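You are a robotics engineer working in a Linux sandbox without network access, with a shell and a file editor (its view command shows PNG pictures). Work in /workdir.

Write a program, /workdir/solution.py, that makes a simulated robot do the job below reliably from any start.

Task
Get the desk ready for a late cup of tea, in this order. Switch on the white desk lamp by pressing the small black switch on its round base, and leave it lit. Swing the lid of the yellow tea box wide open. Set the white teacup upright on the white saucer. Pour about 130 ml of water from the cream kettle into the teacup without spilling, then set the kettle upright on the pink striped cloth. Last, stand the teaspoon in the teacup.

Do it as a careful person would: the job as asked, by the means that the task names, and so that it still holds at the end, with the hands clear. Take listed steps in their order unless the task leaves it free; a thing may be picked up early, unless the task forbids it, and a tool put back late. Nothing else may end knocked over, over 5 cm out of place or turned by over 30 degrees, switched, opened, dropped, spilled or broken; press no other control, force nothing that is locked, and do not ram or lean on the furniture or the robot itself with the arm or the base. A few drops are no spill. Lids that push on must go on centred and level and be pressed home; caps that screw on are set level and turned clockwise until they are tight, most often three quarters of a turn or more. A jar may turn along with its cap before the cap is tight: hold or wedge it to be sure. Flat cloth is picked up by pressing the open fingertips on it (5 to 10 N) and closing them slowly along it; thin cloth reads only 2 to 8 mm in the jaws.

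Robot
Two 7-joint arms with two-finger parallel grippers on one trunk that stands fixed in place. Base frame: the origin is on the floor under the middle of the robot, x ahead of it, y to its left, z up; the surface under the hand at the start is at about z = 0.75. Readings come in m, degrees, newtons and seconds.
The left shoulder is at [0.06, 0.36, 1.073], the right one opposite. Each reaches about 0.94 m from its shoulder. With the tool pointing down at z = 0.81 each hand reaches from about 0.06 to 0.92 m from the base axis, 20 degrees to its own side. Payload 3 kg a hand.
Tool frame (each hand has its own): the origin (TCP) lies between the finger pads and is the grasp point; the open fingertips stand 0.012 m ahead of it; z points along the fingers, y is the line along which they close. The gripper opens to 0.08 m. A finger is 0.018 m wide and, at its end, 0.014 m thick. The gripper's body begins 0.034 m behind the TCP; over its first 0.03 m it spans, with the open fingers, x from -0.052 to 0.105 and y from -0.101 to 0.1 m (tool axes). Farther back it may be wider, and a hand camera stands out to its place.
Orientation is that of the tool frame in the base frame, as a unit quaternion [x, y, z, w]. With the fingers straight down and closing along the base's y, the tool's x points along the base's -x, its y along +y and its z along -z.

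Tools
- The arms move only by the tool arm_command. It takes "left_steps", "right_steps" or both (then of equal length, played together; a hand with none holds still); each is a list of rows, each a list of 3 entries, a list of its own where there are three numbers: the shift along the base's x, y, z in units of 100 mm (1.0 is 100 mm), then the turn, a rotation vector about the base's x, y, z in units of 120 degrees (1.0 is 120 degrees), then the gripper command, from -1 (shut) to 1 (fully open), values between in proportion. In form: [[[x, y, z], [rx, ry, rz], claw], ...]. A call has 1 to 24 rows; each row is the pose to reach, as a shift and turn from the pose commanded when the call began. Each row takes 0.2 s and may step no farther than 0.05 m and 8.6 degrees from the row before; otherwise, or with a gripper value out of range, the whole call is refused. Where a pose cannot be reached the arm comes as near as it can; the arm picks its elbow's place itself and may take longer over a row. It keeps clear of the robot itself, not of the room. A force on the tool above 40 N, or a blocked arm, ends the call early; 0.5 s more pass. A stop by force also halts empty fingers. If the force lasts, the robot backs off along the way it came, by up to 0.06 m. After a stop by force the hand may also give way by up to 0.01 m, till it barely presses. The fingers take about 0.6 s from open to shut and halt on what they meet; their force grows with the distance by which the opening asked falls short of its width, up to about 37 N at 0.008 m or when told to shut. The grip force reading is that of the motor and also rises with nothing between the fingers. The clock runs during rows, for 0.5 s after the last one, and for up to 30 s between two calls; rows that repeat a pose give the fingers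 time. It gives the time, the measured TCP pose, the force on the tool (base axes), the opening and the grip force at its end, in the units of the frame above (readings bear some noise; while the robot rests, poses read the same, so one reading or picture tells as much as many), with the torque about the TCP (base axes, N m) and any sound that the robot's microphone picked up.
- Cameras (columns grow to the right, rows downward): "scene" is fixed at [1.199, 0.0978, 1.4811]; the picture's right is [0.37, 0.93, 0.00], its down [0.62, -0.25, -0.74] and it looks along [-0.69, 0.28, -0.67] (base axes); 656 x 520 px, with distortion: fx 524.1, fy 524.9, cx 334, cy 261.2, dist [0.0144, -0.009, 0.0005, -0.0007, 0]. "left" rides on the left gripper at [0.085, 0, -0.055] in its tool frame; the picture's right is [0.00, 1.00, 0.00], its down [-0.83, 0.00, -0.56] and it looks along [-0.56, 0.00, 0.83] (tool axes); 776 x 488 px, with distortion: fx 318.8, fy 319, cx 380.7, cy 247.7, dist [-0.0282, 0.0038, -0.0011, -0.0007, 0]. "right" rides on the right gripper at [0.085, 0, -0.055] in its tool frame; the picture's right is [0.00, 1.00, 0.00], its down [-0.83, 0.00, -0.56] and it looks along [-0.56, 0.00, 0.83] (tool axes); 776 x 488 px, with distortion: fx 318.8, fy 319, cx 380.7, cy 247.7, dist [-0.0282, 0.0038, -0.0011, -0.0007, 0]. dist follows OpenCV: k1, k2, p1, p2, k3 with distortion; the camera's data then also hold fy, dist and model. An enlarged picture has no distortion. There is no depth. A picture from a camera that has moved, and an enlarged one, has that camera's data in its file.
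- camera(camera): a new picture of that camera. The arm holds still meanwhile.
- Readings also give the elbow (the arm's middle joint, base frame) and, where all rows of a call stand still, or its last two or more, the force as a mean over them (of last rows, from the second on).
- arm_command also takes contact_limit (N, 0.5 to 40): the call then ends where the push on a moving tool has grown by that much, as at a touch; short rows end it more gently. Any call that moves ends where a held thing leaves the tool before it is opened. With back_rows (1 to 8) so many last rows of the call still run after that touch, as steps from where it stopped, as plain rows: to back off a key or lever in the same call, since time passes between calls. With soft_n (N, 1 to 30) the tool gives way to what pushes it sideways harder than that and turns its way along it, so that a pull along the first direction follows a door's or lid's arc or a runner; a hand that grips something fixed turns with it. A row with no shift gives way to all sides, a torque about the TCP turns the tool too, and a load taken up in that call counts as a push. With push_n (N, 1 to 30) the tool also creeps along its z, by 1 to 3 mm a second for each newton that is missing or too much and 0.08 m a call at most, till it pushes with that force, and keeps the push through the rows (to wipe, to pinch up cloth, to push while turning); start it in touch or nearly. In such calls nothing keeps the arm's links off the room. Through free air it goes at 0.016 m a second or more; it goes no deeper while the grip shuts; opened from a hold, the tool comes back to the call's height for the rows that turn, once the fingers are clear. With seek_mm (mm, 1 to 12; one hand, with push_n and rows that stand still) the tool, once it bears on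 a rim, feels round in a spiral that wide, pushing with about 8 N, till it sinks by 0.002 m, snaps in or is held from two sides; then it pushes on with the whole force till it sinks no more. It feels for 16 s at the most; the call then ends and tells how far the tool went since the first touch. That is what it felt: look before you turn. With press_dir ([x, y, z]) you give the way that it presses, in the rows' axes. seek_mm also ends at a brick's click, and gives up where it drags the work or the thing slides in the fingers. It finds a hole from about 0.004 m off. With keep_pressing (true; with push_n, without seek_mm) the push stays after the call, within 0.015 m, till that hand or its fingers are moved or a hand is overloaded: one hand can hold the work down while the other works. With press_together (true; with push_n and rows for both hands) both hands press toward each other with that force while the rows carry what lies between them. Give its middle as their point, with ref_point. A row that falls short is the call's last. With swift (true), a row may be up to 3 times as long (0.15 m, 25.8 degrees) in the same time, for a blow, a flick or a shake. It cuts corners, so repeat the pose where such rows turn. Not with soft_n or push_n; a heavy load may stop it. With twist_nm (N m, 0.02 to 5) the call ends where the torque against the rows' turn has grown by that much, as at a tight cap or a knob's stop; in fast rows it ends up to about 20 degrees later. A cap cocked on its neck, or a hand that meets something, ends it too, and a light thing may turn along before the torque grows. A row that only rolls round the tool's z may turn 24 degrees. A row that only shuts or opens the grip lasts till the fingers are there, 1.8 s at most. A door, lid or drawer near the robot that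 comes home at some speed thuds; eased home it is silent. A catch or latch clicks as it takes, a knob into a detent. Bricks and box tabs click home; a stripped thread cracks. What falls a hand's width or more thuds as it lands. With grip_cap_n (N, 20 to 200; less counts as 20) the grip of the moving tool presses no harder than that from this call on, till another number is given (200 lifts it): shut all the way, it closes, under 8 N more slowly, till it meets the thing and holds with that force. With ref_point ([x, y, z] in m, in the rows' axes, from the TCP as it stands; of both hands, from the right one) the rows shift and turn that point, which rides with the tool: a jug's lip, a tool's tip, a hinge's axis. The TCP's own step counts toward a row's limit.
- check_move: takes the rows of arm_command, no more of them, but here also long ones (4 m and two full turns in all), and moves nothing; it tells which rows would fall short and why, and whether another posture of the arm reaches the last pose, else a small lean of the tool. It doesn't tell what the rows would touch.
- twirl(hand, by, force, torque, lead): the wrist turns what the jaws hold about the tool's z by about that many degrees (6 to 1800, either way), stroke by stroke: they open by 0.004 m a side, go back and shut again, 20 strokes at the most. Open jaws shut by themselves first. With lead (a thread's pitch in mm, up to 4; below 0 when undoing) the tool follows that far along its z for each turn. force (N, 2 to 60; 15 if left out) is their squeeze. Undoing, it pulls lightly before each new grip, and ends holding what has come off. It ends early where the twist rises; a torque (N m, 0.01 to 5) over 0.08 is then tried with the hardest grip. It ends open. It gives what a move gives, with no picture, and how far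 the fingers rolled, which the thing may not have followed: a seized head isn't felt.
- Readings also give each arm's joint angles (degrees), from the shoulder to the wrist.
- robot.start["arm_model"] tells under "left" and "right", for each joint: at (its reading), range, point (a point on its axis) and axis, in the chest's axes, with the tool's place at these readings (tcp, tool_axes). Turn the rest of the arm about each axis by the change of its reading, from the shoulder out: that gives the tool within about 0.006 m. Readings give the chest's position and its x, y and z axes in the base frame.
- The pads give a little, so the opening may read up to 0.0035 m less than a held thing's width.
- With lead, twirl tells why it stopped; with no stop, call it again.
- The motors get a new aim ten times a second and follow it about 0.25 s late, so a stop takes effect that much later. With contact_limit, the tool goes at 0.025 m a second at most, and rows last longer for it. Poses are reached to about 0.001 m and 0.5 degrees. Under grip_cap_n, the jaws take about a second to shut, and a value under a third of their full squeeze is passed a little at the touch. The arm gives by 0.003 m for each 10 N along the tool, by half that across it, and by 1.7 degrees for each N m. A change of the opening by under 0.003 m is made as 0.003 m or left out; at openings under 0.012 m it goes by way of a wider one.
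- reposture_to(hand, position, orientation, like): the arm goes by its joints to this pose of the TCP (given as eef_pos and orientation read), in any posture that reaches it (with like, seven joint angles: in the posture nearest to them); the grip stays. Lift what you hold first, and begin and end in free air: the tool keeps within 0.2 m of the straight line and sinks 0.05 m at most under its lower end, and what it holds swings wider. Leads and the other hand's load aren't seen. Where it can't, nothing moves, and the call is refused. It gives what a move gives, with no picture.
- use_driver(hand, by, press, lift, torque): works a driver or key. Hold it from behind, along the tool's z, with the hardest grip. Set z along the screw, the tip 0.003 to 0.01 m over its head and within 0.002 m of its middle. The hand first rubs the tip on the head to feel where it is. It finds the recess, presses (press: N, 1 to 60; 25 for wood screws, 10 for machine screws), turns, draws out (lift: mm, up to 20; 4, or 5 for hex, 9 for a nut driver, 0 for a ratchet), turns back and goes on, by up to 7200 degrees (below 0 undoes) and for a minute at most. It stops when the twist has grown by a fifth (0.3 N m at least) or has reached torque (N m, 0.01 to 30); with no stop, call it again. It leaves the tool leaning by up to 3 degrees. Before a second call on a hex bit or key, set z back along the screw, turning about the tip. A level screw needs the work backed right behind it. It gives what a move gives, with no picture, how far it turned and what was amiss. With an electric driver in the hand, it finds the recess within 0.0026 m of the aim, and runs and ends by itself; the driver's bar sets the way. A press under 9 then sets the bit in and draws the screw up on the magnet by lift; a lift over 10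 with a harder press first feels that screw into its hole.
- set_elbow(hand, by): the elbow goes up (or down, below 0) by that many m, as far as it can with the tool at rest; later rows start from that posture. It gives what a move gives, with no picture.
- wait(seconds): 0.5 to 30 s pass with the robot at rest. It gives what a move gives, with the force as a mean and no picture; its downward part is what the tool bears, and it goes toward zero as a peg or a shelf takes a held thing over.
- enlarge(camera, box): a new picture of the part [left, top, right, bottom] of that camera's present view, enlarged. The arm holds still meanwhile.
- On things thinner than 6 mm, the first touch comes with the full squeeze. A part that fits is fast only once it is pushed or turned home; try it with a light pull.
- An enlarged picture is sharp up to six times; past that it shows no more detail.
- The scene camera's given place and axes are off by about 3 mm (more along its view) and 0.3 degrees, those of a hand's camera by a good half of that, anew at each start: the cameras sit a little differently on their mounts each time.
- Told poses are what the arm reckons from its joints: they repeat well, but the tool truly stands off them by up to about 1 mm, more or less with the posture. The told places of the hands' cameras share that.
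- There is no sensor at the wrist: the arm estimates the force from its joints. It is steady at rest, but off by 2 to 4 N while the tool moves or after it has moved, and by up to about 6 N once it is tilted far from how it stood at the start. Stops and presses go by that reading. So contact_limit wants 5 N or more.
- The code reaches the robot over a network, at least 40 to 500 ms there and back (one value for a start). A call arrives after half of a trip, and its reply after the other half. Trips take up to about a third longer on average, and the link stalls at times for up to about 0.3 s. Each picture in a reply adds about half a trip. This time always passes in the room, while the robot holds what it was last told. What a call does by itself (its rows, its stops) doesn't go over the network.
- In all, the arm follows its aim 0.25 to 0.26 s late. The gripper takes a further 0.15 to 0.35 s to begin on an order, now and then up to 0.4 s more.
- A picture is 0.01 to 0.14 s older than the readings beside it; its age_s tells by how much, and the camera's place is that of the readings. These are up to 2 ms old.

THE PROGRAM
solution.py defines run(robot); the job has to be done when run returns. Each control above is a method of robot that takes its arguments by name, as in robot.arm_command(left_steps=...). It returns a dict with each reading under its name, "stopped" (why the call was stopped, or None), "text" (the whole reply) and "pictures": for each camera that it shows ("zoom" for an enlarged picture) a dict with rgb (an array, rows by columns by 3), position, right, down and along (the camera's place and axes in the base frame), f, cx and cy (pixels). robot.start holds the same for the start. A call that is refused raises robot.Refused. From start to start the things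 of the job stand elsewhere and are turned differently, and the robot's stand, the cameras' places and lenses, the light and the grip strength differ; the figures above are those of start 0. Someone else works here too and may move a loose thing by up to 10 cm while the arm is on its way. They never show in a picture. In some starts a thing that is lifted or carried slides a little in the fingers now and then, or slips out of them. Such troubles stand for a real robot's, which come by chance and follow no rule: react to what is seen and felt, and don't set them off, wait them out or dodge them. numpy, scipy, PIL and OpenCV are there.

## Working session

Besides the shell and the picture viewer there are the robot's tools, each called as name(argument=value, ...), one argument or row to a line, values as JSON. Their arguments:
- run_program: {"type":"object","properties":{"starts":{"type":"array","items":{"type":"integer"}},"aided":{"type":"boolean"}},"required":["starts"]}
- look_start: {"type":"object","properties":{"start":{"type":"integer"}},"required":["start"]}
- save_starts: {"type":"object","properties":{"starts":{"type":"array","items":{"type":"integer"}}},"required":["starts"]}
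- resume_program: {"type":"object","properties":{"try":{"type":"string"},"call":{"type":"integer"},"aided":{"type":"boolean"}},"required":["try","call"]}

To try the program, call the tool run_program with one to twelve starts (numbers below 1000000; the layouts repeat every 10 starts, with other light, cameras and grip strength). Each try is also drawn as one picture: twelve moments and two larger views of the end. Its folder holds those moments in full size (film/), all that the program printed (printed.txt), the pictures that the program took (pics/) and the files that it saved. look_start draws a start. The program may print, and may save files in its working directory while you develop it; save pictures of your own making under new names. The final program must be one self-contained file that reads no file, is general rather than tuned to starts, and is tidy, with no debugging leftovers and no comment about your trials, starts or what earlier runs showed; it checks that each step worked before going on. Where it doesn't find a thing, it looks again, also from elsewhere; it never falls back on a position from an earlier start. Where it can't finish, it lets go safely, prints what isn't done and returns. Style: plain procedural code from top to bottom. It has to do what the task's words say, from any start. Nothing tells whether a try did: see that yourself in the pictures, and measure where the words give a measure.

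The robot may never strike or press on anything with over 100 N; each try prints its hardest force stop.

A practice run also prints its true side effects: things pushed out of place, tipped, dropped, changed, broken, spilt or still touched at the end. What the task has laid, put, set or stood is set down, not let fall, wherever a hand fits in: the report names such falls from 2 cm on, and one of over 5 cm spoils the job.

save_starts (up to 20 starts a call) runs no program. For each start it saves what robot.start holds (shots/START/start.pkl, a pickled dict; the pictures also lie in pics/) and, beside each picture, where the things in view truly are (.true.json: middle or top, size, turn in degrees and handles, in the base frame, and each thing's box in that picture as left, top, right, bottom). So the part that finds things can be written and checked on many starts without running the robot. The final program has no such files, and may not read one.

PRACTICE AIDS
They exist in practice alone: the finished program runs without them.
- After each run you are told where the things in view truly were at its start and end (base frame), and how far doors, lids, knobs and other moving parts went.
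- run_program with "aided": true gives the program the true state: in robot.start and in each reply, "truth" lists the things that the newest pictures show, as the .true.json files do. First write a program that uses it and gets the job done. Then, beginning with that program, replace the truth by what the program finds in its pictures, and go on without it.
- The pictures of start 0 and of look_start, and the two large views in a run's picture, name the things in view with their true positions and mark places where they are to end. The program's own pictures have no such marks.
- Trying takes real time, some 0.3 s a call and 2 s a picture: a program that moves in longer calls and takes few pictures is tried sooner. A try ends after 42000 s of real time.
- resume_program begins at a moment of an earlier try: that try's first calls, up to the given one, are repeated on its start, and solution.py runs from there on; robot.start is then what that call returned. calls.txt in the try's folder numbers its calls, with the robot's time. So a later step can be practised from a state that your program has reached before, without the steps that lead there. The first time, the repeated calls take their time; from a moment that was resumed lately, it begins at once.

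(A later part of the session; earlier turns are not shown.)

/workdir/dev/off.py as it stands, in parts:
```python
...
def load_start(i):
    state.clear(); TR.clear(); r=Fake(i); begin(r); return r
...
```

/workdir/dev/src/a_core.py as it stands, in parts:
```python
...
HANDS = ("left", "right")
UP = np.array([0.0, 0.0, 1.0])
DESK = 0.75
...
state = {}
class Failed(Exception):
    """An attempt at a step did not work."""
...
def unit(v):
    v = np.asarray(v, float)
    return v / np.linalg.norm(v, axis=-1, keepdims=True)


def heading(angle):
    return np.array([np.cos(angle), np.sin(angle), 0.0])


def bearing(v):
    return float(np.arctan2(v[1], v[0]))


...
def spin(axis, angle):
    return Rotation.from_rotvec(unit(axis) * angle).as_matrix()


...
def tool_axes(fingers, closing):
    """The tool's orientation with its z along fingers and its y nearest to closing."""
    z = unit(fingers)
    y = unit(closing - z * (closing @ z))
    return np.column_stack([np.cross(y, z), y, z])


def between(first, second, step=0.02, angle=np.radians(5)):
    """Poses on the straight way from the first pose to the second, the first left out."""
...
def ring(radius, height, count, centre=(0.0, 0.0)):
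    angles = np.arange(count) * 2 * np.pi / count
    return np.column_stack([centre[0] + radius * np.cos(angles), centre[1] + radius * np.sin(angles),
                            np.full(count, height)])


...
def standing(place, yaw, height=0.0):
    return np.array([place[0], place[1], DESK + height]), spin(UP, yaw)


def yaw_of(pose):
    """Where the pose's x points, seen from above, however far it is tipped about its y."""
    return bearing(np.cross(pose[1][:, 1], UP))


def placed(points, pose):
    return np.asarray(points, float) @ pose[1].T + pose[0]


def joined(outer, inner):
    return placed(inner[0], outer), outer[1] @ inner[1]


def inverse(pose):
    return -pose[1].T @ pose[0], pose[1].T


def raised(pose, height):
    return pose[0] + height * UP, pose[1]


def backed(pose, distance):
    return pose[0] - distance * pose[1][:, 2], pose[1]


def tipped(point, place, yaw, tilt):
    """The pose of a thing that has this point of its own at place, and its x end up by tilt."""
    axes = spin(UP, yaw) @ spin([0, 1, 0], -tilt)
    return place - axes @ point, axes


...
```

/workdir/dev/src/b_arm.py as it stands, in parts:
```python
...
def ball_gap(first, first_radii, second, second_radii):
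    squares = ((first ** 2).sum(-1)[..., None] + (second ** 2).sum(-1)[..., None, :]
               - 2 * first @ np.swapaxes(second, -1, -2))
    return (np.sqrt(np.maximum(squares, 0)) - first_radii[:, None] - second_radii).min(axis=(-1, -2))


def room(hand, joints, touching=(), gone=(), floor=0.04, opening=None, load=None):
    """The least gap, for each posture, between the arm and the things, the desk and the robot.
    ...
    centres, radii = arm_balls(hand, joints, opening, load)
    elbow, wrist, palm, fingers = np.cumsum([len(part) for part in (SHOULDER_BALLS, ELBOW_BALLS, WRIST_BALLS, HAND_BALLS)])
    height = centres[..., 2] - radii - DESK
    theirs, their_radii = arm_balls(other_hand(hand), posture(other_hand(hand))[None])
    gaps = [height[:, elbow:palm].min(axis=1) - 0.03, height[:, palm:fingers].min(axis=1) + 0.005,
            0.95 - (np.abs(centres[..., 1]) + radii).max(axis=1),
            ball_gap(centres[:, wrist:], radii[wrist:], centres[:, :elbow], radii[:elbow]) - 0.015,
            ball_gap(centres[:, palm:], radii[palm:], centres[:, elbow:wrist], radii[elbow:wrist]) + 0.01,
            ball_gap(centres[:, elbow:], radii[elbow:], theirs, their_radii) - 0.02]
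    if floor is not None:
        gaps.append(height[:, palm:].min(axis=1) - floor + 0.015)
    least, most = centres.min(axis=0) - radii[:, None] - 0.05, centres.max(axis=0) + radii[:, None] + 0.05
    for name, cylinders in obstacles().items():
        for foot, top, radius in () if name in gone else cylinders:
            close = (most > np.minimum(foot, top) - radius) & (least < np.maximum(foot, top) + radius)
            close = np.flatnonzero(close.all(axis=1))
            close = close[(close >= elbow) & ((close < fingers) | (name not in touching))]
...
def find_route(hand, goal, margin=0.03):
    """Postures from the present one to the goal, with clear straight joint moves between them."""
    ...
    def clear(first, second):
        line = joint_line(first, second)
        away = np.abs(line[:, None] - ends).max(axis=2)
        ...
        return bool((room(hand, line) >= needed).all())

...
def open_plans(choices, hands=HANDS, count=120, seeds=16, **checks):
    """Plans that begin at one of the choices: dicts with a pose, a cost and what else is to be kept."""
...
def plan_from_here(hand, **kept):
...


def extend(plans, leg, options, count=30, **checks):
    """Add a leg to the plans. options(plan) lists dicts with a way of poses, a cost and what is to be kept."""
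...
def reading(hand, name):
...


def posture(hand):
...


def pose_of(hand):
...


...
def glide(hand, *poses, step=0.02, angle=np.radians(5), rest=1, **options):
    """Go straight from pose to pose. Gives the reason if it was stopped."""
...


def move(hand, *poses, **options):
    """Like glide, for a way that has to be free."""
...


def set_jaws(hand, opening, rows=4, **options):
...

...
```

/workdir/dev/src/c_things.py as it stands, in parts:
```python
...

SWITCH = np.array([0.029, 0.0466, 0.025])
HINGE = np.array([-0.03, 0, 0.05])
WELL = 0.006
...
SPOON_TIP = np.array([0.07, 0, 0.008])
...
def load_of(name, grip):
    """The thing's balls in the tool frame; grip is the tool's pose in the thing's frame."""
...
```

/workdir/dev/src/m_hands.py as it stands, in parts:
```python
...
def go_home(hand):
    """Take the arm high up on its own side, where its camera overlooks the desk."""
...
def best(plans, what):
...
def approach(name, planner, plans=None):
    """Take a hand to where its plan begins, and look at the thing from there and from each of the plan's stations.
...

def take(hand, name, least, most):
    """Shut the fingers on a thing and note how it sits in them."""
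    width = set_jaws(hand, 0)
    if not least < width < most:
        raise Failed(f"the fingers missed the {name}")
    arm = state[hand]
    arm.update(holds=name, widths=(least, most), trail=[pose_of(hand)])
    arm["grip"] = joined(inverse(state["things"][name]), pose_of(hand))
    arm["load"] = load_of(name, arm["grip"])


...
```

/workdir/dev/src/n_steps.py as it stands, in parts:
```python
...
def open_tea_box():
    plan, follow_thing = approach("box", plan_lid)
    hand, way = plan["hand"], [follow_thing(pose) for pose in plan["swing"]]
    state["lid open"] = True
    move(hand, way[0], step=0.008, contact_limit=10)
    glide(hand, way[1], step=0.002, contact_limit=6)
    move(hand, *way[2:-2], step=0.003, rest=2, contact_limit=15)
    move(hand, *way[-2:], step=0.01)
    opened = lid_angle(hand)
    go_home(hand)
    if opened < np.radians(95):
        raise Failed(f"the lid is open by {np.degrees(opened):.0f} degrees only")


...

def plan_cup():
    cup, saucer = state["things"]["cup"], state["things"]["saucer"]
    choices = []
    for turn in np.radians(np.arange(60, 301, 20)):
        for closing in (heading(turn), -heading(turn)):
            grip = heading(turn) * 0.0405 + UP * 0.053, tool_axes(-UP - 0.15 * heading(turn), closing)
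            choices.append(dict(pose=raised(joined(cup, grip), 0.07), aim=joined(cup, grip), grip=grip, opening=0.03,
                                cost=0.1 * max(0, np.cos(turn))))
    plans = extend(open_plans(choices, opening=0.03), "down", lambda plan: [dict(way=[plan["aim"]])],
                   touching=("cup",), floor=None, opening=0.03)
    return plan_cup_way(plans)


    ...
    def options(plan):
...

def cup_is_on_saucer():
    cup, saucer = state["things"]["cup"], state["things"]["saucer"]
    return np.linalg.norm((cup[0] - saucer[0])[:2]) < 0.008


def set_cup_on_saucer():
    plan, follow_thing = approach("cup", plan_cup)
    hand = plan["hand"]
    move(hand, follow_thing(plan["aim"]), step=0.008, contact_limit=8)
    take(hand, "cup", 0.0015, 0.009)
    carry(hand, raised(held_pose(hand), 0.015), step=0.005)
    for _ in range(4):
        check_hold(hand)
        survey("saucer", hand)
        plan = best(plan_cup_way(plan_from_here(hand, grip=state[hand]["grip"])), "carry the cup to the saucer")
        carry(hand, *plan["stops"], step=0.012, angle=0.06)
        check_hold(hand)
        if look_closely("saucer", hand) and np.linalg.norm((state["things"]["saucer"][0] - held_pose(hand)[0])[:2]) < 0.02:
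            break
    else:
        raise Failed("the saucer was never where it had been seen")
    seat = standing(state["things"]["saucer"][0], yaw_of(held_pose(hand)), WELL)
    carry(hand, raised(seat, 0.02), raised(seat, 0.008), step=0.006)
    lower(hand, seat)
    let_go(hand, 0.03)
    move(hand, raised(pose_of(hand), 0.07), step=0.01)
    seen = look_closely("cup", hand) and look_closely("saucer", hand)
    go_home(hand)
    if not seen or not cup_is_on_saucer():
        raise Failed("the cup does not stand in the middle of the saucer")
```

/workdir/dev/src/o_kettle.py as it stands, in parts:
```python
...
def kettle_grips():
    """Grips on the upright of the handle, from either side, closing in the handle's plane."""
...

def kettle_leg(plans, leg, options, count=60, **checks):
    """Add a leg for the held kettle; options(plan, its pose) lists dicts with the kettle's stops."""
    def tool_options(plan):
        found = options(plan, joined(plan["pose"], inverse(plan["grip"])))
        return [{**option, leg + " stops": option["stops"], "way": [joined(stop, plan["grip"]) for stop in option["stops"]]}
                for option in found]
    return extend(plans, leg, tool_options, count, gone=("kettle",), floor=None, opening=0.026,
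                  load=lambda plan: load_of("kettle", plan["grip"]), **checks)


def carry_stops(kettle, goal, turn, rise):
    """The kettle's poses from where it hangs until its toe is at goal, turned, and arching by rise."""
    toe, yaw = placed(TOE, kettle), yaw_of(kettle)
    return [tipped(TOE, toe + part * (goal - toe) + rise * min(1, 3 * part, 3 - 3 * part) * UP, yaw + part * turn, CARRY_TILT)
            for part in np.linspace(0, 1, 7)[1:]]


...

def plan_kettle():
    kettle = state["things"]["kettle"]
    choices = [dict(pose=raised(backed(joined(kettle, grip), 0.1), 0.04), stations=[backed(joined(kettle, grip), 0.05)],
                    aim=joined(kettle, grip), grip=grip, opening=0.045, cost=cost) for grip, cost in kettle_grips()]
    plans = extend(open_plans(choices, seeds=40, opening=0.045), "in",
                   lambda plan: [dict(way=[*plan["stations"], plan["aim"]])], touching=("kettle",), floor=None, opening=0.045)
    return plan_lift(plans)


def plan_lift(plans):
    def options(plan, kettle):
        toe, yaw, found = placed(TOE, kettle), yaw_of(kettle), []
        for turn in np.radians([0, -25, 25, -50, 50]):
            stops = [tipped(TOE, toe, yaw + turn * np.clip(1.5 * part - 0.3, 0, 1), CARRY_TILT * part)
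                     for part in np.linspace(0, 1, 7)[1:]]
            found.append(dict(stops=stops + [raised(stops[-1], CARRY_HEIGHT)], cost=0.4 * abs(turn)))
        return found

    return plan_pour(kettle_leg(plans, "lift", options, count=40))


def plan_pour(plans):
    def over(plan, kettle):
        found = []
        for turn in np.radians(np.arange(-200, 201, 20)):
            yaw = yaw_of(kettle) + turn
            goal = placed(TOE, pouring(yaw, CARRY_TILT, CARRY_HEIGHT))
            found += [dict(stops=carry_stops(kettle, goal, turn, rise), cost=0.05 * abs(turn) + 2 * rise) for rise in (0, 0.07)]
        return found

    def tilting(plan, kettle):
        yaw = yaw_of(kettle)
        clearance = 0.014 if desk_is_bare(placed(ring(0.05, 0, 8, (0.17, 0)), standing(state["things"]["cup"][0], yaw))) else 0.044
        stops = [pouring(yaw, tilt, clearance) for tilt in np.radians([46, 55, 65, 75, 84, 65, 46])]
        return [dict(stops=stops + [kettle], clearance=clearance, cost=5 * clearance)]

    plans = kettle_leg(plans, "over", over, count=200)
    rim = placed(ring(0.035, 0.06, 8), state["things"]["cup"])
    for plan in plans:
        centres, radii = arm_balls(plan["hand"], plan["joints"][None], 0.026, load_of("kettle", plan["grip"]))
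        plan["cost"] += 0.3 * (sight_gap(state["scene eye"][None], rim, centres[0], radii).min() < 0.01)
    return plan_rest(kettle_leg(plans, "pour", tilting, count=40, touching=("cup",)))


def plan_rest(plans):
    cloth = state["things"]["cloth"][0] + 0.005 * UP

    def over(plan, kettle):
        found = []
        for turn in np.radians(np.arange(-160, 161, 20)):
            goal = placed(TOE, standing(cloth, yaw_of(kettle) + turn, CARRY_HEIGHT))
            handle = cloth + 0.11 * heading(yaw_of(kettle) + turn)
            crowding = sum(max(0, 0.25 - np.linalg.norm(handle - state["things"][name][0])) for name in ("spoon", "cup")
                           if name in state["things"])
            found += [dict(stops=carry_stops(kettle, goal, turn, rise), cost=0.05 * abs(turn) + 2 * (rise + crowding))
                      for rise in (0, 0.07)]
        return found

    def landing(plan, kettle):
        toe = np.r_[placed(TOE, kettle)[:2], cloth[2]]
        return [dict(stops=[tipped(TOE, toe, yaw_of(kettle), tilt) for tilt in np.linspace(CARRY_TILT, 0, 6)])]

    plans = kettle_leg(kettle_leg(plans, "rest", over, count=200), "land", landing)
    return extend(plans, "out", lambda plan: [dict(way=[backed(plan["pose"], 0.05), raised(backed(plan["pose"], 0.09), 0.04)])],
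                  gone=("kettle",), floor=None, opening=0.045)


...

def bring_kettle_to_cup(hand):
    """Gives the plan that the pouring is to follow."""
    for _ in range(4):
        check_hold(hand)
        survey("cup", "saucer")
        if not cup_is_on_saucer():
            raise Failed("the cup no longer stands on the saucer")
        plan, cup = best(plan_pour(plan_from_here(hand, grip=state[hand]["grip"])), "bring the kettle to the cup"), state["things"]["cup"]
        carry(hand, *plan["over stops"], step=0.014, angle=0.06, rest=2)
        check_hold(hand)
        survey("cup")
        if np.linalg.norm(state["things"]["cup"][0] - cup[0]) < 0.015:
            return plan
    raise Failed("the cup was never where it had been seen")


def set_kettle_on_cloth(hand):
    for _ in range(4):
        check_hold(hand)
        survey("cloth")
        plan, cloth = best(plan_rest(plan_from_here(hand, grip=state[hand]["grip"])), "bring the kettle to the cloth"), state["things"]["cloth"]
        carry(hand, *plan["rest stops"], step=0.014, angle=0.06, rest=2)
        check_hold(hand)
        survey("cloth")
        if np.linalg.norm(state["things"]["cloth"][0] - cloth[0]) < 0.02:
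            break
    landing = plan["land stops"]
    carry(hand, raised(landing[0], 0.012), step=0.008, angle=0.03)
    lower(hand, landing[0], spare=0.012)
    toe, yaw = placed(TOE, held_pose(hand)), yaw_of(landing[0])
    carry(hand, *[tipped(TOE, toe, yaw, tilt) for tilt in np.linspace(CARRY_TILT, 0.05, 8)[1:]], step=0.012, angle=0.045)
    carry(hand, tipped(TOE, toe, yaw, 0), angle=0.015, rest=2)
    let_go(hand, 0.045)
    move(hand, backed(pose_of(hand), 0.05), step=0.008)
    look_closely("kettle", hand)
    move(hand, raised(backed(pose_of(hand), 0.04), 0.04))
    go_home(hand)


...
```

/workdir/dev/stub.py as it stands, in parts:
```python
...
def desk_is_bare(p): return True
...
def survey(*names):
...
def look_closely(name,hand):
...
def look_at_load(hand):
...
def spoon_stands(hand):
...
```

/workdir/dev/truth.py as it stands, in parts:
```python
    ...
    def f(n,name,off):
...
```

```bash
cd /workdir; python3 - <<'E'
p='/workdir/dev/src/b_arm.py'; s=open(p).read()
s=s.replace('''            ball_gap(centres[:, elbow:], radii[elbow:], theirs, their_radii) - 0.02]''','''            ball_gap(centres[:, elbow:], radii[elbow:], theirs[:, :elbow], their_radii[:elbow]) - 0.005,
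            ball_gap(centres[:, elbow:], radii[elbow:], theirs[:, elbow:], their_radii[elbow:]) - 0.02]''')
open(p,'w').write(s)
p='/workdir/dev/src/c_things.py'; s=open(p).read()
s=s.replace('''
SWITCH =''','''# What the jaws read when they hold a thing, and how far they are opened to take it.
WIDTHS = {"kettle": (0.018, 0.028), "cup": (0.0015, 0.009), "spoon": (0.001, 0.012)}
OPENINGS = {"kettle": 0.046, "cup": 0.03, "spoon": 0.024}

SWITCH =''')
open(p,'w').write(s)
p='/workdir/dev/src/m_hands.py'; s=open(p).read()
i=s.index('def take(')
s=s[:i]+'''def plan_grasp(name, grips, stations=((0.07, 0),)):
    """Plans that end with the open fingers round the thing.

    A grip is the tool's pose in the thing's frame, with a cost. A station lies so far back and up from it.
    """
    choices = []
    for grip, cost in grips:
        aim = joined(state["things"][name], grip)
        first, *others = [raised(backed(aim, back), up) for back, up in stations]
        choices.append(dict(pose=first, stations=others, aim=aim, grip=grip, opening=OPENINGS[name], cost=cost))
    plans = open_plans(choices, seeds=max(16, 500 // len(choices)), opening=OPENINGS[name])
    return extend(plans, "in", lambda plan: [dict(way=[*plan["stations"], plan["aim"]])],
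                  touching=(name,), floor=None, opening=OPENINGS[name])


def plan_carry(plans, name, leg, options, count=30, touching=()):
    """Add a leg with the thing in the hand; options(plan, its pose) lists dicts with the thing's stops."""
    def tool_options(plan):
        return [{**option, leg + " stops": option["stops"], "way": [joined(stop, plan["grip"]) for stop in option["stops"]]}
                for option in options(plan, joined(plan["pose"], inverse(plan["grip"])))]

    return extend(plans, leg, tool_options, count, touching=touching, gone=(name,), floor=None,
                  opening=np.mean(WIDTHS[name]), load=lambda plan: load_of(name, plan["grip"]))


def plan_release(plans, name, touching=()):
    return extend(plans, "out", lambda plan: [dict(way=[backed(plan["pose"], 0.07)])],
                  touching=touching, gone=(name,), floor=None, opening=OPENINGS[name])


def plan_held(hand):
    return plan_from_here(hand, grip=state[hand]["grip"])


def grasp(name, planner, plans=None):
    """Take a thing in the fingers. Gives the plan and the function that fits its poses to the thing."""
    plan, follow_thing = approach(name, planner, plans)
    hand, aim = plan["hand"], follow_thing(plan["aim"])
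    if name == "spoon":
        move(hand, raised(aim, 0.008), step=0.01, contact_limit=10)
        if glide(hand, raised(aim, -0.005), step=0.001, contact_limit=6):
            move(hand, raised(pose_of(hand), 0.0015))
    else:
        move(hand, aim, step=0.008, contact_limit=10)
    if not WIDTHS[name][0] < set_jaws(hand, 0) < WIDTHS[name][1]:
        set_jaws(hand, OPENINGS[name])
        raise Failed(f"the fingers missed the {name}")
    grip = joined(inverse(state["things"][name]), pose_of(hand))
    state[hand].update(holds=name, trail=[pose_of(hand)], grip=grip, load=load_of(name, grip))
    return plan, follow_thing


def check_hold(hand):
    """Make sure that the thing is still in the fingers, and see how it sits in them now."""
    arm = state[hand]
    name = arm["holds"]
    if not WIDTHS[name][0] < reading(hand, "width") < WIDTHS[name][1]:
        arm["trail"] = []
        raise Failed(f"the {name} slipped out of the fingers")
    look_at_load(hand)
    arm["load"] = load_of(name, arm["grip"])


def held_pose(hand):
    return joined(pose_of(hand), inverse(state[hand]["grip"]))


def carry(hand, *poses, **options):
    """Take what the hand holds through these poses of its own, on a way that has to be free."""
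    way = [joined(pose, state[hand]["grip"]) for pose in poses]
    move(hand, *way, **options)
    state[hand]["trail"] += way


def lower(hand, pose, spare=0.008):
    """Let what the hand holds down on to its pose, or that much deeper, until it touches."""
    glide(hand, raised(joined(pose, state[hand]["grip"]), -spare), step=0.0015, contact_limit=6)


def let_go(hand):
    """Open the fingers and draw them back."""
    arm = state[hand]
    name = arm["holds"]
    state["things"][name] = held_pose(hand)
    arm.update(holds=None, load=np.zeros((0, 4)), trail=[])
    set_jaws(hand, OPENINGS[name], rows=5)
    move(hand, backed(pose_of(hand), 0.07), step=0.008)


def withdraw(hand):
    """After a failed attempt: put back what the hand holds, the way it came, and take the hand clear."""
    arm = state[hand]
    if arm["holds"]:
        if arm["trail"]:
            glide(hand, *arm["trail"][::-1], step=0.008, angle=0.04, contact_limit=20)
        let_go(hand)
    elif room(hand, posture(hand)[None])[0] < 0.015:
        glide(hand, backed(pose_of(hand), 0.06), step=0.008, contact_limit=15)
    go_home(hand)


def plan_shift(name, grasps, ways, planner, least):
    """Plans to set a thing elsewhere, by one of the ways, where the planner finds more ease than least."""
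    was, chosen = state["things"][name], []
    for stops in ways:
        plans = plan_release(plan_carry(grasps, name, "shift", lambda plan, pose: [dict(stops=stops)]), name)
        if plans:
            state["things"][name] = stops[-1]
            ease = min(plans[0]["ease"] + 0.3, max([plan["ease"] for plan in planner()], default=0))
            state["things"][name] = was
            if ease > least + 0.1:
                least, chosen = ease, plans
        if least > 0.6:
            break
    return chosen


def make_room(planner, name, shift_planner, wanted):
    """The planner's plans; while they have less ease than wanted, the named thing is shifted first."""
    plans = planner()
    for _ in range(2):
        ease = plans[0]["ease"] if plans else 0
        shifts = shift_planner(ease) if ease < wanted and name in state["things"] else []
        if not shifts:
            break
        plan, follow_thing = grasp(name, lambda: shift_planner(0), shifts)
        hand, stops = plan["hand"], [follow_thing(stop) for stop in plan["shift stops"]]
        if name == "kettle":
            carry(hand, *stops, step=0.008, angle=0.06, rest=2)
        else:
            carry(hand, *stops[:-1], raised(stops[-1], 0.008), step=0.012, angle=0.08)
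            check_hold(hand)
            lower(hand, stops[-1], spare=0.005)
        let_go(hand)
        seen = look_closely(name, hand)
        go_home(hand)
        if not seen:
            survey(name)
        plans = planner()
    return plans
'''
open(p,'w').write(s)

p='/workdir/dev/src/n_steps.py'; s=open(p).read()
s=s.replace('''    plan, follow_thing = approach("box", plan_lid)
''','''    plan, follow_thing = approach("box", plan_lid, make_room(plan_lid, "cup", plan_cup_shift, 0.05))
''')
i=s.index('def plan_cup():')
s=s[:i]+'''def cup_grips():
    """Grips from above on the cup's wall, away from its handle."""
    return [((heading(turn) * 0.0405 + UP * 0.053, tool_axes(-UP - 0.15 * heading(turn), side * heading(turn))),
             0.1 * max(0, np.cos(turn))) for turn, side in product(np.radians(range(60, 301, 20)), (1, -1))]


def plan_cup_shift(least):
    """Plans that set the cup a little farther from the tea box."""
    cup, ways = state["things"]["cup"], []
    for distance, turn in product((0.05, 0.09), np.radians([0, 40, -40, 80, -80])):
        goal = standing(cup[0] + distance * heading(bearing(cup[0] - state["things"]["box"][0]) + turn), yaw_of(cup))
        if desk_is_bare([point for point in placed(ring(0.04, 0, 10), goal) if np.linalg.norm(point - cup[0]) > 0.05]):
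            ways.append([raised(cup, 0.02), raised(goal, 0.02), goal])
    return plan_shift("cup", plan_grasp("cup", cup_grips()), ways, plan_lid, least)


def plan_cup_way(plans):
    """Add the way on to the saucer: low over the desk, straight or round what stands between."""
    goal = state["things"]["saucer"][0]

    def over(plan, cup):
        yaw, aside, found = yaw_of(cup), np.cross(UP, unit(goal - cup[0] + 1e-6)), []
        to_kettle = unit(state["things"].get("kettle", cup)[0] - goal + 1e-6)
        for height, detour, turn in product((0.034, 0.125), (0, -0.06, 0.06, -0.13, 0.13), (0, -0.7, 0.7, -1.5, 1.5)):
            stops = [standing(cup[0], yaw, height), standing((cup[0] + goal) / 2 + detour * aside, yaw + turn / 2, height),
                     standing(goal, yaw + turn, height), standing(goal, yaw + turn, 0.034)]
            crowding = max(0, heading(yaw + turn) @ to_kettle - 0.3)
            found.append(dict(stops=stops, cost=5 * height + abs(detour) + 0.1 * abs(turn) + 0.6 * crowding))
        return found

    plans = plan_carry(plans, "cup", "over", over, touching=("saucer",))
    plans = plan_carry(plans, "cup", "on", lambda plan, cup: [dict(stops=[raised(cup, -0.028)])], touching=("saucer",))
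    return plan_release(plans, "cup", touching=("saucer",))


def cup_is_on_saucer(within):
    return np.linalg.norm((state["things"]["cup"][0] - state["things"]["saucer"][0])[:2]) < within


def set_cup_on_saucer():
    hand = grasp("cup", lambda: plan_cup_way(plan_grasp("cup", cup_grips())))[0]["hand"]
    carry(hand, raised(held_pose(hand), 0.015), step=0.005)
    for _ in range(4):
        check_hold(hand)
        survey("saucer", hand)
        carry(hand, *best(plan_cup_way(plan_held(hand)), "carry the cup to the saucer")["over stops"], step=0.012, angle=0.06)
        check_hold(hand)
        if look_closely("saucer", hand) and np.linalg.norm((state["things"]["saucer"][0] - held_pose(hand)[0])[:2]) < 0.02:
            break
    else:
        raise Failed("the saucer was never where it had been seen")
    seat = standing(state["things"]["saucer"][0], yaw_of(held_pose(hand)), WELL)
    carry(hand, raised(seat, 0.02), raised(seat, 0.008), step=0.006)
    lower(hand, seat)
    let_go(hand)
    seen = look_closely("cup", hand) and look_closely("saucer", hand)
    go_home(hand)
    if not seen or not cup_is_on_saucer(0.008):
        raise Failed("the cup does not stand in the middle of the saucer")
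'''
open(p,'w').write(s)

p='/workdir/dev/src/o_kettle.py'; s=open(p).read()
i=s.index('def kettle_leg('); j=s.index('def carry_stops(')
s=s[:i]+s[j:]
i=s.index('def plan_kettle():'); j=s.index('def plan_lift(')
s=s[:i]+'''def plan_kettle():
    return plan_lift(plan_grasp("kettle", kettle_grips(), stations=((0.1, 0.04), (0.05, 0))))


'''+s[j:]
s=s.replace('kettle_leg(kettle_leg(plans, "rest", over, count=200), "land", landing)','plan_carry(plan_carry(plans, "kettle", "rest", over, count=100), "kettle", "land", landing)')
s=s.replace('kettle_leg(plans, "lift", options, count=40)','plan_carry(plans, "kettle", "lift", options, count=20)').replace('kettle_leg(plans, "over", over, count=200)','plan_carry(plans, "kettle", "over", over, count=100)').replace('kettle_leg(plans, "pour", tilting, count=40,','plan_carry(plans, "kettle", "pour", tilting, count=20,')
i=s.index('    return extend(plans, "out"'); j=s.index('def bring_kettle_to_cup(')
s=s[:i]+'''    return plan_release(plans, "kettle")


def plan_kettle_turn(least):
    """Plans that turn the kettle where it stands, by the top of its handle."""
    kettle, grips = state["things"]["kettle"], []
    for lean, roll, side in product(np.radians([0, 15, 30]), np.radians([0, -22, 22]), (1, -1)):
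        axes = spin([1, 0, 0], roll) @ tool_axes([-np.sin(lean), 0, -np.cos(lean)], np.array([0, side, 0.0]))
        grips.append(((np.array([0.088, 0, 0.181]) - 0.002 * axes[:, 2], axes), 0.2 * lean + 0.4 * abs(roll)))
    ways = [[standing(kettle[0], yaw_of(kettle) + part * turn) for part in np.linspace(0, 1, 13)[1:]]
            for turn in np.radians([35, -35, 65, -65, 95, -95, 125, -125, 160, -160])]
    return plan_shift("kettle", plan_grasp("kettle", grips), ways, plan_kettle, least)


def lift_kettle():
    plan, follow_thing = grasp("kettle", plan_kettle, make_room(plan_kettle, "kettle", plan_kettle_turn, 0.45))
    state["free spot"] = state["things"]["kettle"][0]
    carry(plan["hand"], *[follow_thing(stop) for stop in plan["lift stops"]], step=0.012, angle=0.045, rest=2)
    return plan["hand"]


'''+s[j:]
s=s.replace('plan_from_here(hand, grip=state[hand]["grip"])','plan_held(hand)').replace('cup_is_on_saucer()','cup_is_on_saucer(0.025)')
s=s.replace('''    let_go(hand, 0.045)
    move(hand, backed(pose_of(hand), 0.05), step=0.008)
    look_closely("kettle", hand)
    move(hand, raised(backed(pose_of(hand), 0.04), 0.04))
''','''    let_go(hand)
    look_closely("kettle", hand)
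''')
open(p,'w').write(s)
E
cat > dev/src/q_spoon.py <<'E'


# ---------------------------------------------------------------- the spoon

def spoon_grips(sides):
    """Grips from above on the spoon's handle; side 1 has the camera over the handle, -1 over the bowl."""
    grips = []
    for lean, side in product(np.radians([12, 0, 22]), sides):
        axes = tool_axes([side * np.sin(lean), 0, -np.cos(lean)], np.array([0, side, 0.0]))
        grips.append(((np.array([-0.024, 0, 0.001 + 0.009 * np.sin(lean)]) - 0.012 * axes[:, 2], axes), abs(lean - 0.2)))
    return grips


def spoon_in_cup(yaw, pitch, height=0.0):
    """The spoon's pose with its tip on the cup's floor and its handle raised by pitch."""
    return tipped(SPOON_TIP, state["things"]["cup"][0] + (0.009 + height) * UP + 0.006 * heading(yaw), yaw, -pitch)


def plan_spoon():
    return plan_spoon_way(plan_grasp("spoon", spoon_grips((1,))))


def plan_spoon_way(plans):
    def over(plan, spoon):
        tip, yaw, found = placed(SPOON_TIP, spoon), yaw_of(spoon), []
        for turn, height in product(np.radians(range(-180, 181, 20)), (0.1, 0.17)):
            above = spoon_in_cup(yaw + turn, np.radians(58), 0.08)
            goal = placed(SPOON_TIP, above)
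            stops = [tipped(SPOON_TIP, np.r_[(tip + part * (goal - tip))[:2], DESK + height], yaw + part * turn, -part * np.radians(58))
                     for part in np.linspace(0, 1, 5)]
            found.append(dict(stops=stops + [above], cost=0.05 * abs(turn) + 2 * height))
        return found

    def into(plan, spoon):
        return [dict(stops=[spoon_in_cup(yaw_of(spoon), np.radians(pitch)) for pitch in (58, 54)])]

    plans = plan_carry(plan_carry(plans, "spoon", "over", over), "spoon", "into", into, touching=("cup", "saucer"))
    return plan_release(plans, "spoon", touching=("cup",))


def plan_spoon_shift(least):
    """Plans that lay the spoon where the kettle stood."""
    spoon, spot, ways = state["things"]["spoon"], state.get("free spot"), []
    for turn, aside in product(np.radians([0, 45, -45, 90, -90, 135, -135, 179]), (0, 0.12, -0.12)) if spot is not None else ():
        middle = (spoon[0] + spot) / 2 + aside * np.cross(UP, unit(spot - spoon[0] + 1e-6))
        goal = standing(spot, yaw_of(spoon) + turn)
        ways.append([raised(spoon, 0.09), standing(middle, yaw_of(spoon) + turn / 2, 0.09), raised(goal, 0.09), goal])
        ways.append([raised(spoon, 0.25), raised(goal, 0.25), goal])
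    return plan_shift("spoon", plan_grasp("spoon", spoon_grips((1, -1))), ways, plan_spoon, least)


def stand_spoon_in_cup():
    hand = grasp("spoon", plan_spoon, make_room(plan_spoon, "spoon", plan_spoon_shift, 0.25))[0]["hand"]
    carry(hand, raised(held_pose(hand), 0.015), step=0.005)
    for _ in range(4):
        check_hold(hand)
        survey("cup")
        cup = state["things"]["cup"]
        stops = best(plan_spoon_way(plan_held(hand)), "bring the spoon to the cup")["over stops"]
        carry(hand, *stops, step=0.015, angle=0.08)
        check_hold(hand)
        if look_closely("cup", hand) and np.linalg.norm(state["things"]["cup"][0] - cup[0]) < 0.015:
            break
    else:
        raise Failed("the cup was never where it had been seen")
    yaw = yaw_of(stops[-1])
    carry(hand, *[spoon_in_cup(yaw, np.radians(58), height) for height in (0.08, 0.012)], step=0.008)
    carry(hand, spoon_in_cup(yaw, np.radians(54)), step=0.003, angle=0.02, rest=2)
    let_go(hand)
    stands = spoon_stands(hand)
    go_home(hand)
    if not stands:
        raise Failed("the spoon does not stand in the cup")
E
cat > /tmp/p1.py <<'E'
exec(open('/workdir/dev/off.py').read())
travel=fake_travel
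def show(tag,f):
    t=time.time(); P=f(); t=time.time()-t
    if not P: print('  ',tag,'NONE %.1fs'%t); return
    p=P[0]; print('  ',tag,p['hand'],'ease %.2f cost %.2f n=%d %.1fs'%(p['ease'],p['cost'],len(P),t),np.degrees(p['first']).round(),'route',len(find_route(p['hand'],p['first']) or [])); return p
def eased(tag,planner,name,shifter,wanted):
    p=show(tag,planner); e=p['ease'] if p else 0
    if e<wanted:
        q=show('   shift',lambda:shifter(e))
        if q: state['things'][name]=q['shift stops'][-1]; print('       to',state['things'][name][0],np.degrees(yaw_of(state['things'][name])).round(),'top',max(s[0][2] for s in q['shift stops'])); p=show('   then '+tag,planner)
    return p
def whole():
    for h in HANDS: go_home(h)
    T=state['things']
    show('lamp',plan_lamp); eased('lid',plan_lid,'cup',plan_cup_shift,0.05); state['lid open']=True; p=show('cup',lambda: plan_cup_way(plan_grasp("cup", cup_grips())))
    if not p: return
    T['cup']=p['on stops'][-1]
    p=eased('kettle',plan_kettle,'kettle',plan_kettle_turn,0.45)
    if not p: return
    print('      yaws',[int(np.degrees(yaw_of(p[k+' stops'][-1]))) for k in ('lift','over','rest')],p['grip'][1][:,[0,2]].T.round(1).tolist())
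    state['free spot']=T['kettle'][0]; T['kettle']=p['land stops'][-1]
    eased('spoon',plan_spoon,'spoon',plan_spoon_shift,0.25)
if __name__=='__main__':
  for i in map(int,sys.argv[1:]):
    load_start(i); print(i); whole()
E
cp /tmp/p1.py dev/plans.py; (OMP_NUM_THREADS=1 python3 dev/plans.py 0 1 2 3 4 > /tmp/a.txt 2>&1 &  OMP_NUM_THREADS=1 python3 dev/plans.py 5 6 7 8 9 > /tmp/b.txt 2>&1; wait); cat /tmp/a.txt /tmp/b.txt
```

```text
0
   lamp left ease 0.84 cost 0.43 n=1 3.6s [ -20.   36.    5.  108. -116.   28.  -24.] route 3
   lid left ease 0.25 cost 0.49 n=30 0.3s [  10.    5.  -17.  152.  -24.   15. -119.] route 3
   cup left ease 1.00 cost 0.29 n=56 4.3s [  10.    1.   -6.  151.  -13.   33. -135.] route 3
   kettle left ease 1.00 cost 0.74 n=27 2.9s [-52.  13.  35. 136.  31.  98.  28.] route 3
      yaws [121, -79, -79] [[-0.2, 0.2, 1.0], [-0.4, 0.9, -0.3]]
   spoon left ease 0.26 cost 0.56 n=27 3.0s [17. 50. -1. 78.  1. 52. 75.] route 3
1
   lamp right ease 0.84 cost 0.44 n=1 5.3s [  -3.   54.   13.   79. -119.   11.  -87.] route 2
   lid left ease 1.00 cost 0.19 n=60 0.6s [  69.   46.  -25.   95.  -14.   24. -114.] route 3
   cup right ease 1.00 cost 0.25 n=57 6.5s [ 15.   9.  13. 140.   0.  40. -76.] route 2
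   kettle right ease 0.06 cost 0.31 n=30 3.5s [ 51.   9.  19. 156. -38. 103. -10.] route 3
      shift left ease 1.00 cost 0.16 n=25 10.6s [70. 46.  3. 60. -2. 74. 69.] route 2
       to [ 0.39  -0.369  0.75 ] 142.0 top 0.75
      then kettle right ease 0.71 cost 0.29 n=29 5.7s [ 64.  28. -15. 123. -22. 114. -20.] route 3
      yaws [142, 142, 142] [[-0.1, 0.0, 1.0], [-0.3, 0.9, -0.0]]
   spoon NONE 0.3s
      shift right ease 0.27 cost 0.20 n=2 24.2s [ -20.   29.    7.  114.   -6.   49. -181.] route 2
       to [ 0.39  -0.369  0.75 ] -144.0 top 0.84
      then spoon right ease 0.57 cost 0.41 n=18 3.3s [-82. -54.  99. 150.  64.  57. 106.] route 3
2
   lamp right ease 0.82 cost 0.44 n=1 4.2s [  -1.   56.   15.   78. -113.   15.  -91.] route 2
   lid right ease 0.90 cost 0.49 n=60 0.4s [  27.   21.   -3.  127.  -11.   21. -146.] route 2
   cup right ease 0.58 cost 0.28 n=57 5.2s [  44.   13.   -6.  134.  -10.   37. -144.] route 2
   kettle right ease 0.80 cost 0.43 n=30 5.4s [ 32.  48.   7.  87. -44. 128. -23.] route 2
      yaws [0, -119, -119] [[-0.1, -0.0, 1.0], [-0.3, -0.9, -0.0]]
   spoon right ease 0.32 cost 0.35 n=30 3.5s [   5.   26.  -20.  123.   32.   40. -129.] route 3
3
   lamp right ease 0.84 cost 0.55 n=1 5.8s [ 2. 58. 10. 73. 74. 24. 80.] route 2
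   lid left ease 1.00 cost 0.21 n=60 0.6s [  70.   53.  -31.   89.  -24.   19. -104.] route 3
   cup right ease 0.70 cost 0.60 n=30 5.2s [-52. -29.  90. 151.  46.  48.  80.] route 3
   kettle right ease 0.80 cost 0.49 n=16 5.5s [-25.  46.  -4.  90.  52. 121.  28.] route 2
      yaws [0, 140, 140] [[-0.1, 0.0, 1.0], [-0.3, 0.9, -0.0]]
   spoon NONE 0.3s
      shift right ease 0.38 cost 0.30 n=2 36.7s [-133.  -56.  116.  113.   49.   59.  106.] route 3
       to [ 0.41 -0.34  0.75] -149.0 top 1.0
      then spoon right ease 0.95 cost 0.44 n=25 3.2s [ 100.  -56.  -99.  145.  -69.   68. -156.] route 3
4
   lamp right ease 0.83 cost 0.44 n=1 5.9s [  -1.   56.   15.   78. -113.   15.  -91.] route 2
   lid left ease 1.00 cost 0.18 n=60 0.6s [  71.   42.  -30.  105.  -12.   18. -118.] route 3
   cup right ease 1.00 cost 0.49 n=59 5.7s [ 30.   7.   5. 142.   7.  38. -60.] route 3
   kettle right ease 0.97 cost 0.73 n=27 4.7s [-18.  39.   3. 102.  39. 119.  22.] route 2
      yaws [71, 131, 131] [[-0.1, 0.0, 1.0], [-0.3, 0.9, -0.0]]
   spoon NONE 0.3s
      shift NONE 2.0s
5
   lamp left ease 0.84 cost 0.43 n=1 5.2s [ -20.   36.    5.  108. -116.   28.  -24.] route 3
   lid left ease 1.00 cost 0.19 n=30 0.4s [-16.   6.   8. 150. -91.  18. -56.] route 3
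   cup left ease 0.57 cost 0.65 n=28 3.5s [-92.  58.  93. 161. -67.  57.  18.] route 4
   kettle left ease 0.80 cost 0.77 n=28 3.5s [-11.  14.  -8. 148.  96.  89.  15.] route 3
      yaws [20, -140, 160] [[-0.1, -0.0, 1.0], [-0.3, -0.9, -0.0]]
   spoon left ease 0.71 cost 0.55 n=30 3.9s [15. 46. -0. 86.  0. 48. 50.] route 3
6
   lamp right ease 0.82 cost 0.44 n=1 3.7s [  -1.   56.   15.   78. -113.   15.  -91.] route 2
   lid left ease 0.99 cost 0.33 n=60 0.5s [  74.   44.  -32.  102.   -7.   20. -121.] route 3
   cup right ease 0.91 cost 0.86 n=47 6.2s [ 38.  19.  -4. 123.   2.  46. -92.] route 2
   kettle right ease 0.80 cost 0.47 n=28 5.5s [ 53.  49. -20.  89. -33. 119. -33.] route 2
      yaws [0, -140, -160] [[-0.1, -0.0, 1.0], [-0.3, -0.9, -0.0]]
   spoon right ease 0.79 cost 0.55 n=29 3.8s [ 31.  28. -38. 128.  31.  33.  -9.] route 3
7
   lamp right ease 0.81 cost 0.44 n=1 5.9s [  -1.   56.   15.   78. -113.   15.  -91.] route 2
   lid left ease 1.00 cost 0.18 n=60 0.6s [  71.   42.  -30.  105.  -12.   18. -118.] route 3
   cup right ease 1.00 cost 0.37 n=58 6.3s [ 21.   5.   9. 146.  12.  33. -38.] route 3
   kettle NONE 0.3s
      shift left ease 0.67 cost 0.16 n=15 6.7s [ 63.  33.  19.  85. -28.  63. -89.] route 2
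       to [ 0.353 -0.333  0.75 ] 144.0 top 0.75
      then kettle right ease 1.00 cost 0.32 n=30 6.4s [ 24.  33.  33. 122. -25. 123.   1.] route 3
      yaws [144, 144, 144] [[-0.1, 0.0, 1.0], [-0.3, 0.9, -0.0]]
   spoon right ease 0.74 cost 0.39 n=30 3.1s [ -22.   29.    9.  115.   -6.   49. -176.] route 2
8
   lamp right ease 0.92 cost 0.56 n=1 4.3s [  -3.   56.   28.   84. -121.   42.  -80.] route 2
   lid left ease 0.47 cost 0.49 n=60 0.6s [  40.   35.   -0.  103.  -13.   34. -130.] route 3
   cup left ease 1.00 cost 0.36 n=60 7.1s [  34.   16.    7.  134.    2.   22. -110.] route 2
   kettle right ease 1.00 cost 0.53 n=30 5.5s [ 32.  53.   2.  65.  26. 131.  22.] route 3
      yaws [80, 140, 140] [[-0.2, 0.2, 1.0], [-0.4, 0.9, -0.3]]
   spoon right ease 1.00 cost 0.39 n=28 2.7s [ -26.   34.   19.  108.  -13.   53. -170.] route 2
9
   lamp right ease 0.82 cost 0.44 n=1 4.0s [  -1.   56.   15.   78. -113.   15.  -91.] route 2
   lid left ease 1.00 cost 0.19 n=60 0.5s [  65.   40.  -23.  104.  -23.   19. -110.] route 3
   cup right ease 0.79 cost 0.33 n=59 6.9s [  45.    7.   -3.  143.   -9.   37. -124.] route 2
   kettle right ease 0.80 cost 0.43 n=30 5.6s [ 44.  47.  -8.  89. -38. 123. -28.] route 2
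      yaws [0, -119, -119] [[-0.1, -0.0, 1.0], [-0.3, -0.9, -0.0]]
   spoon NONE 0.3s
      shift NONE 0.2s
```

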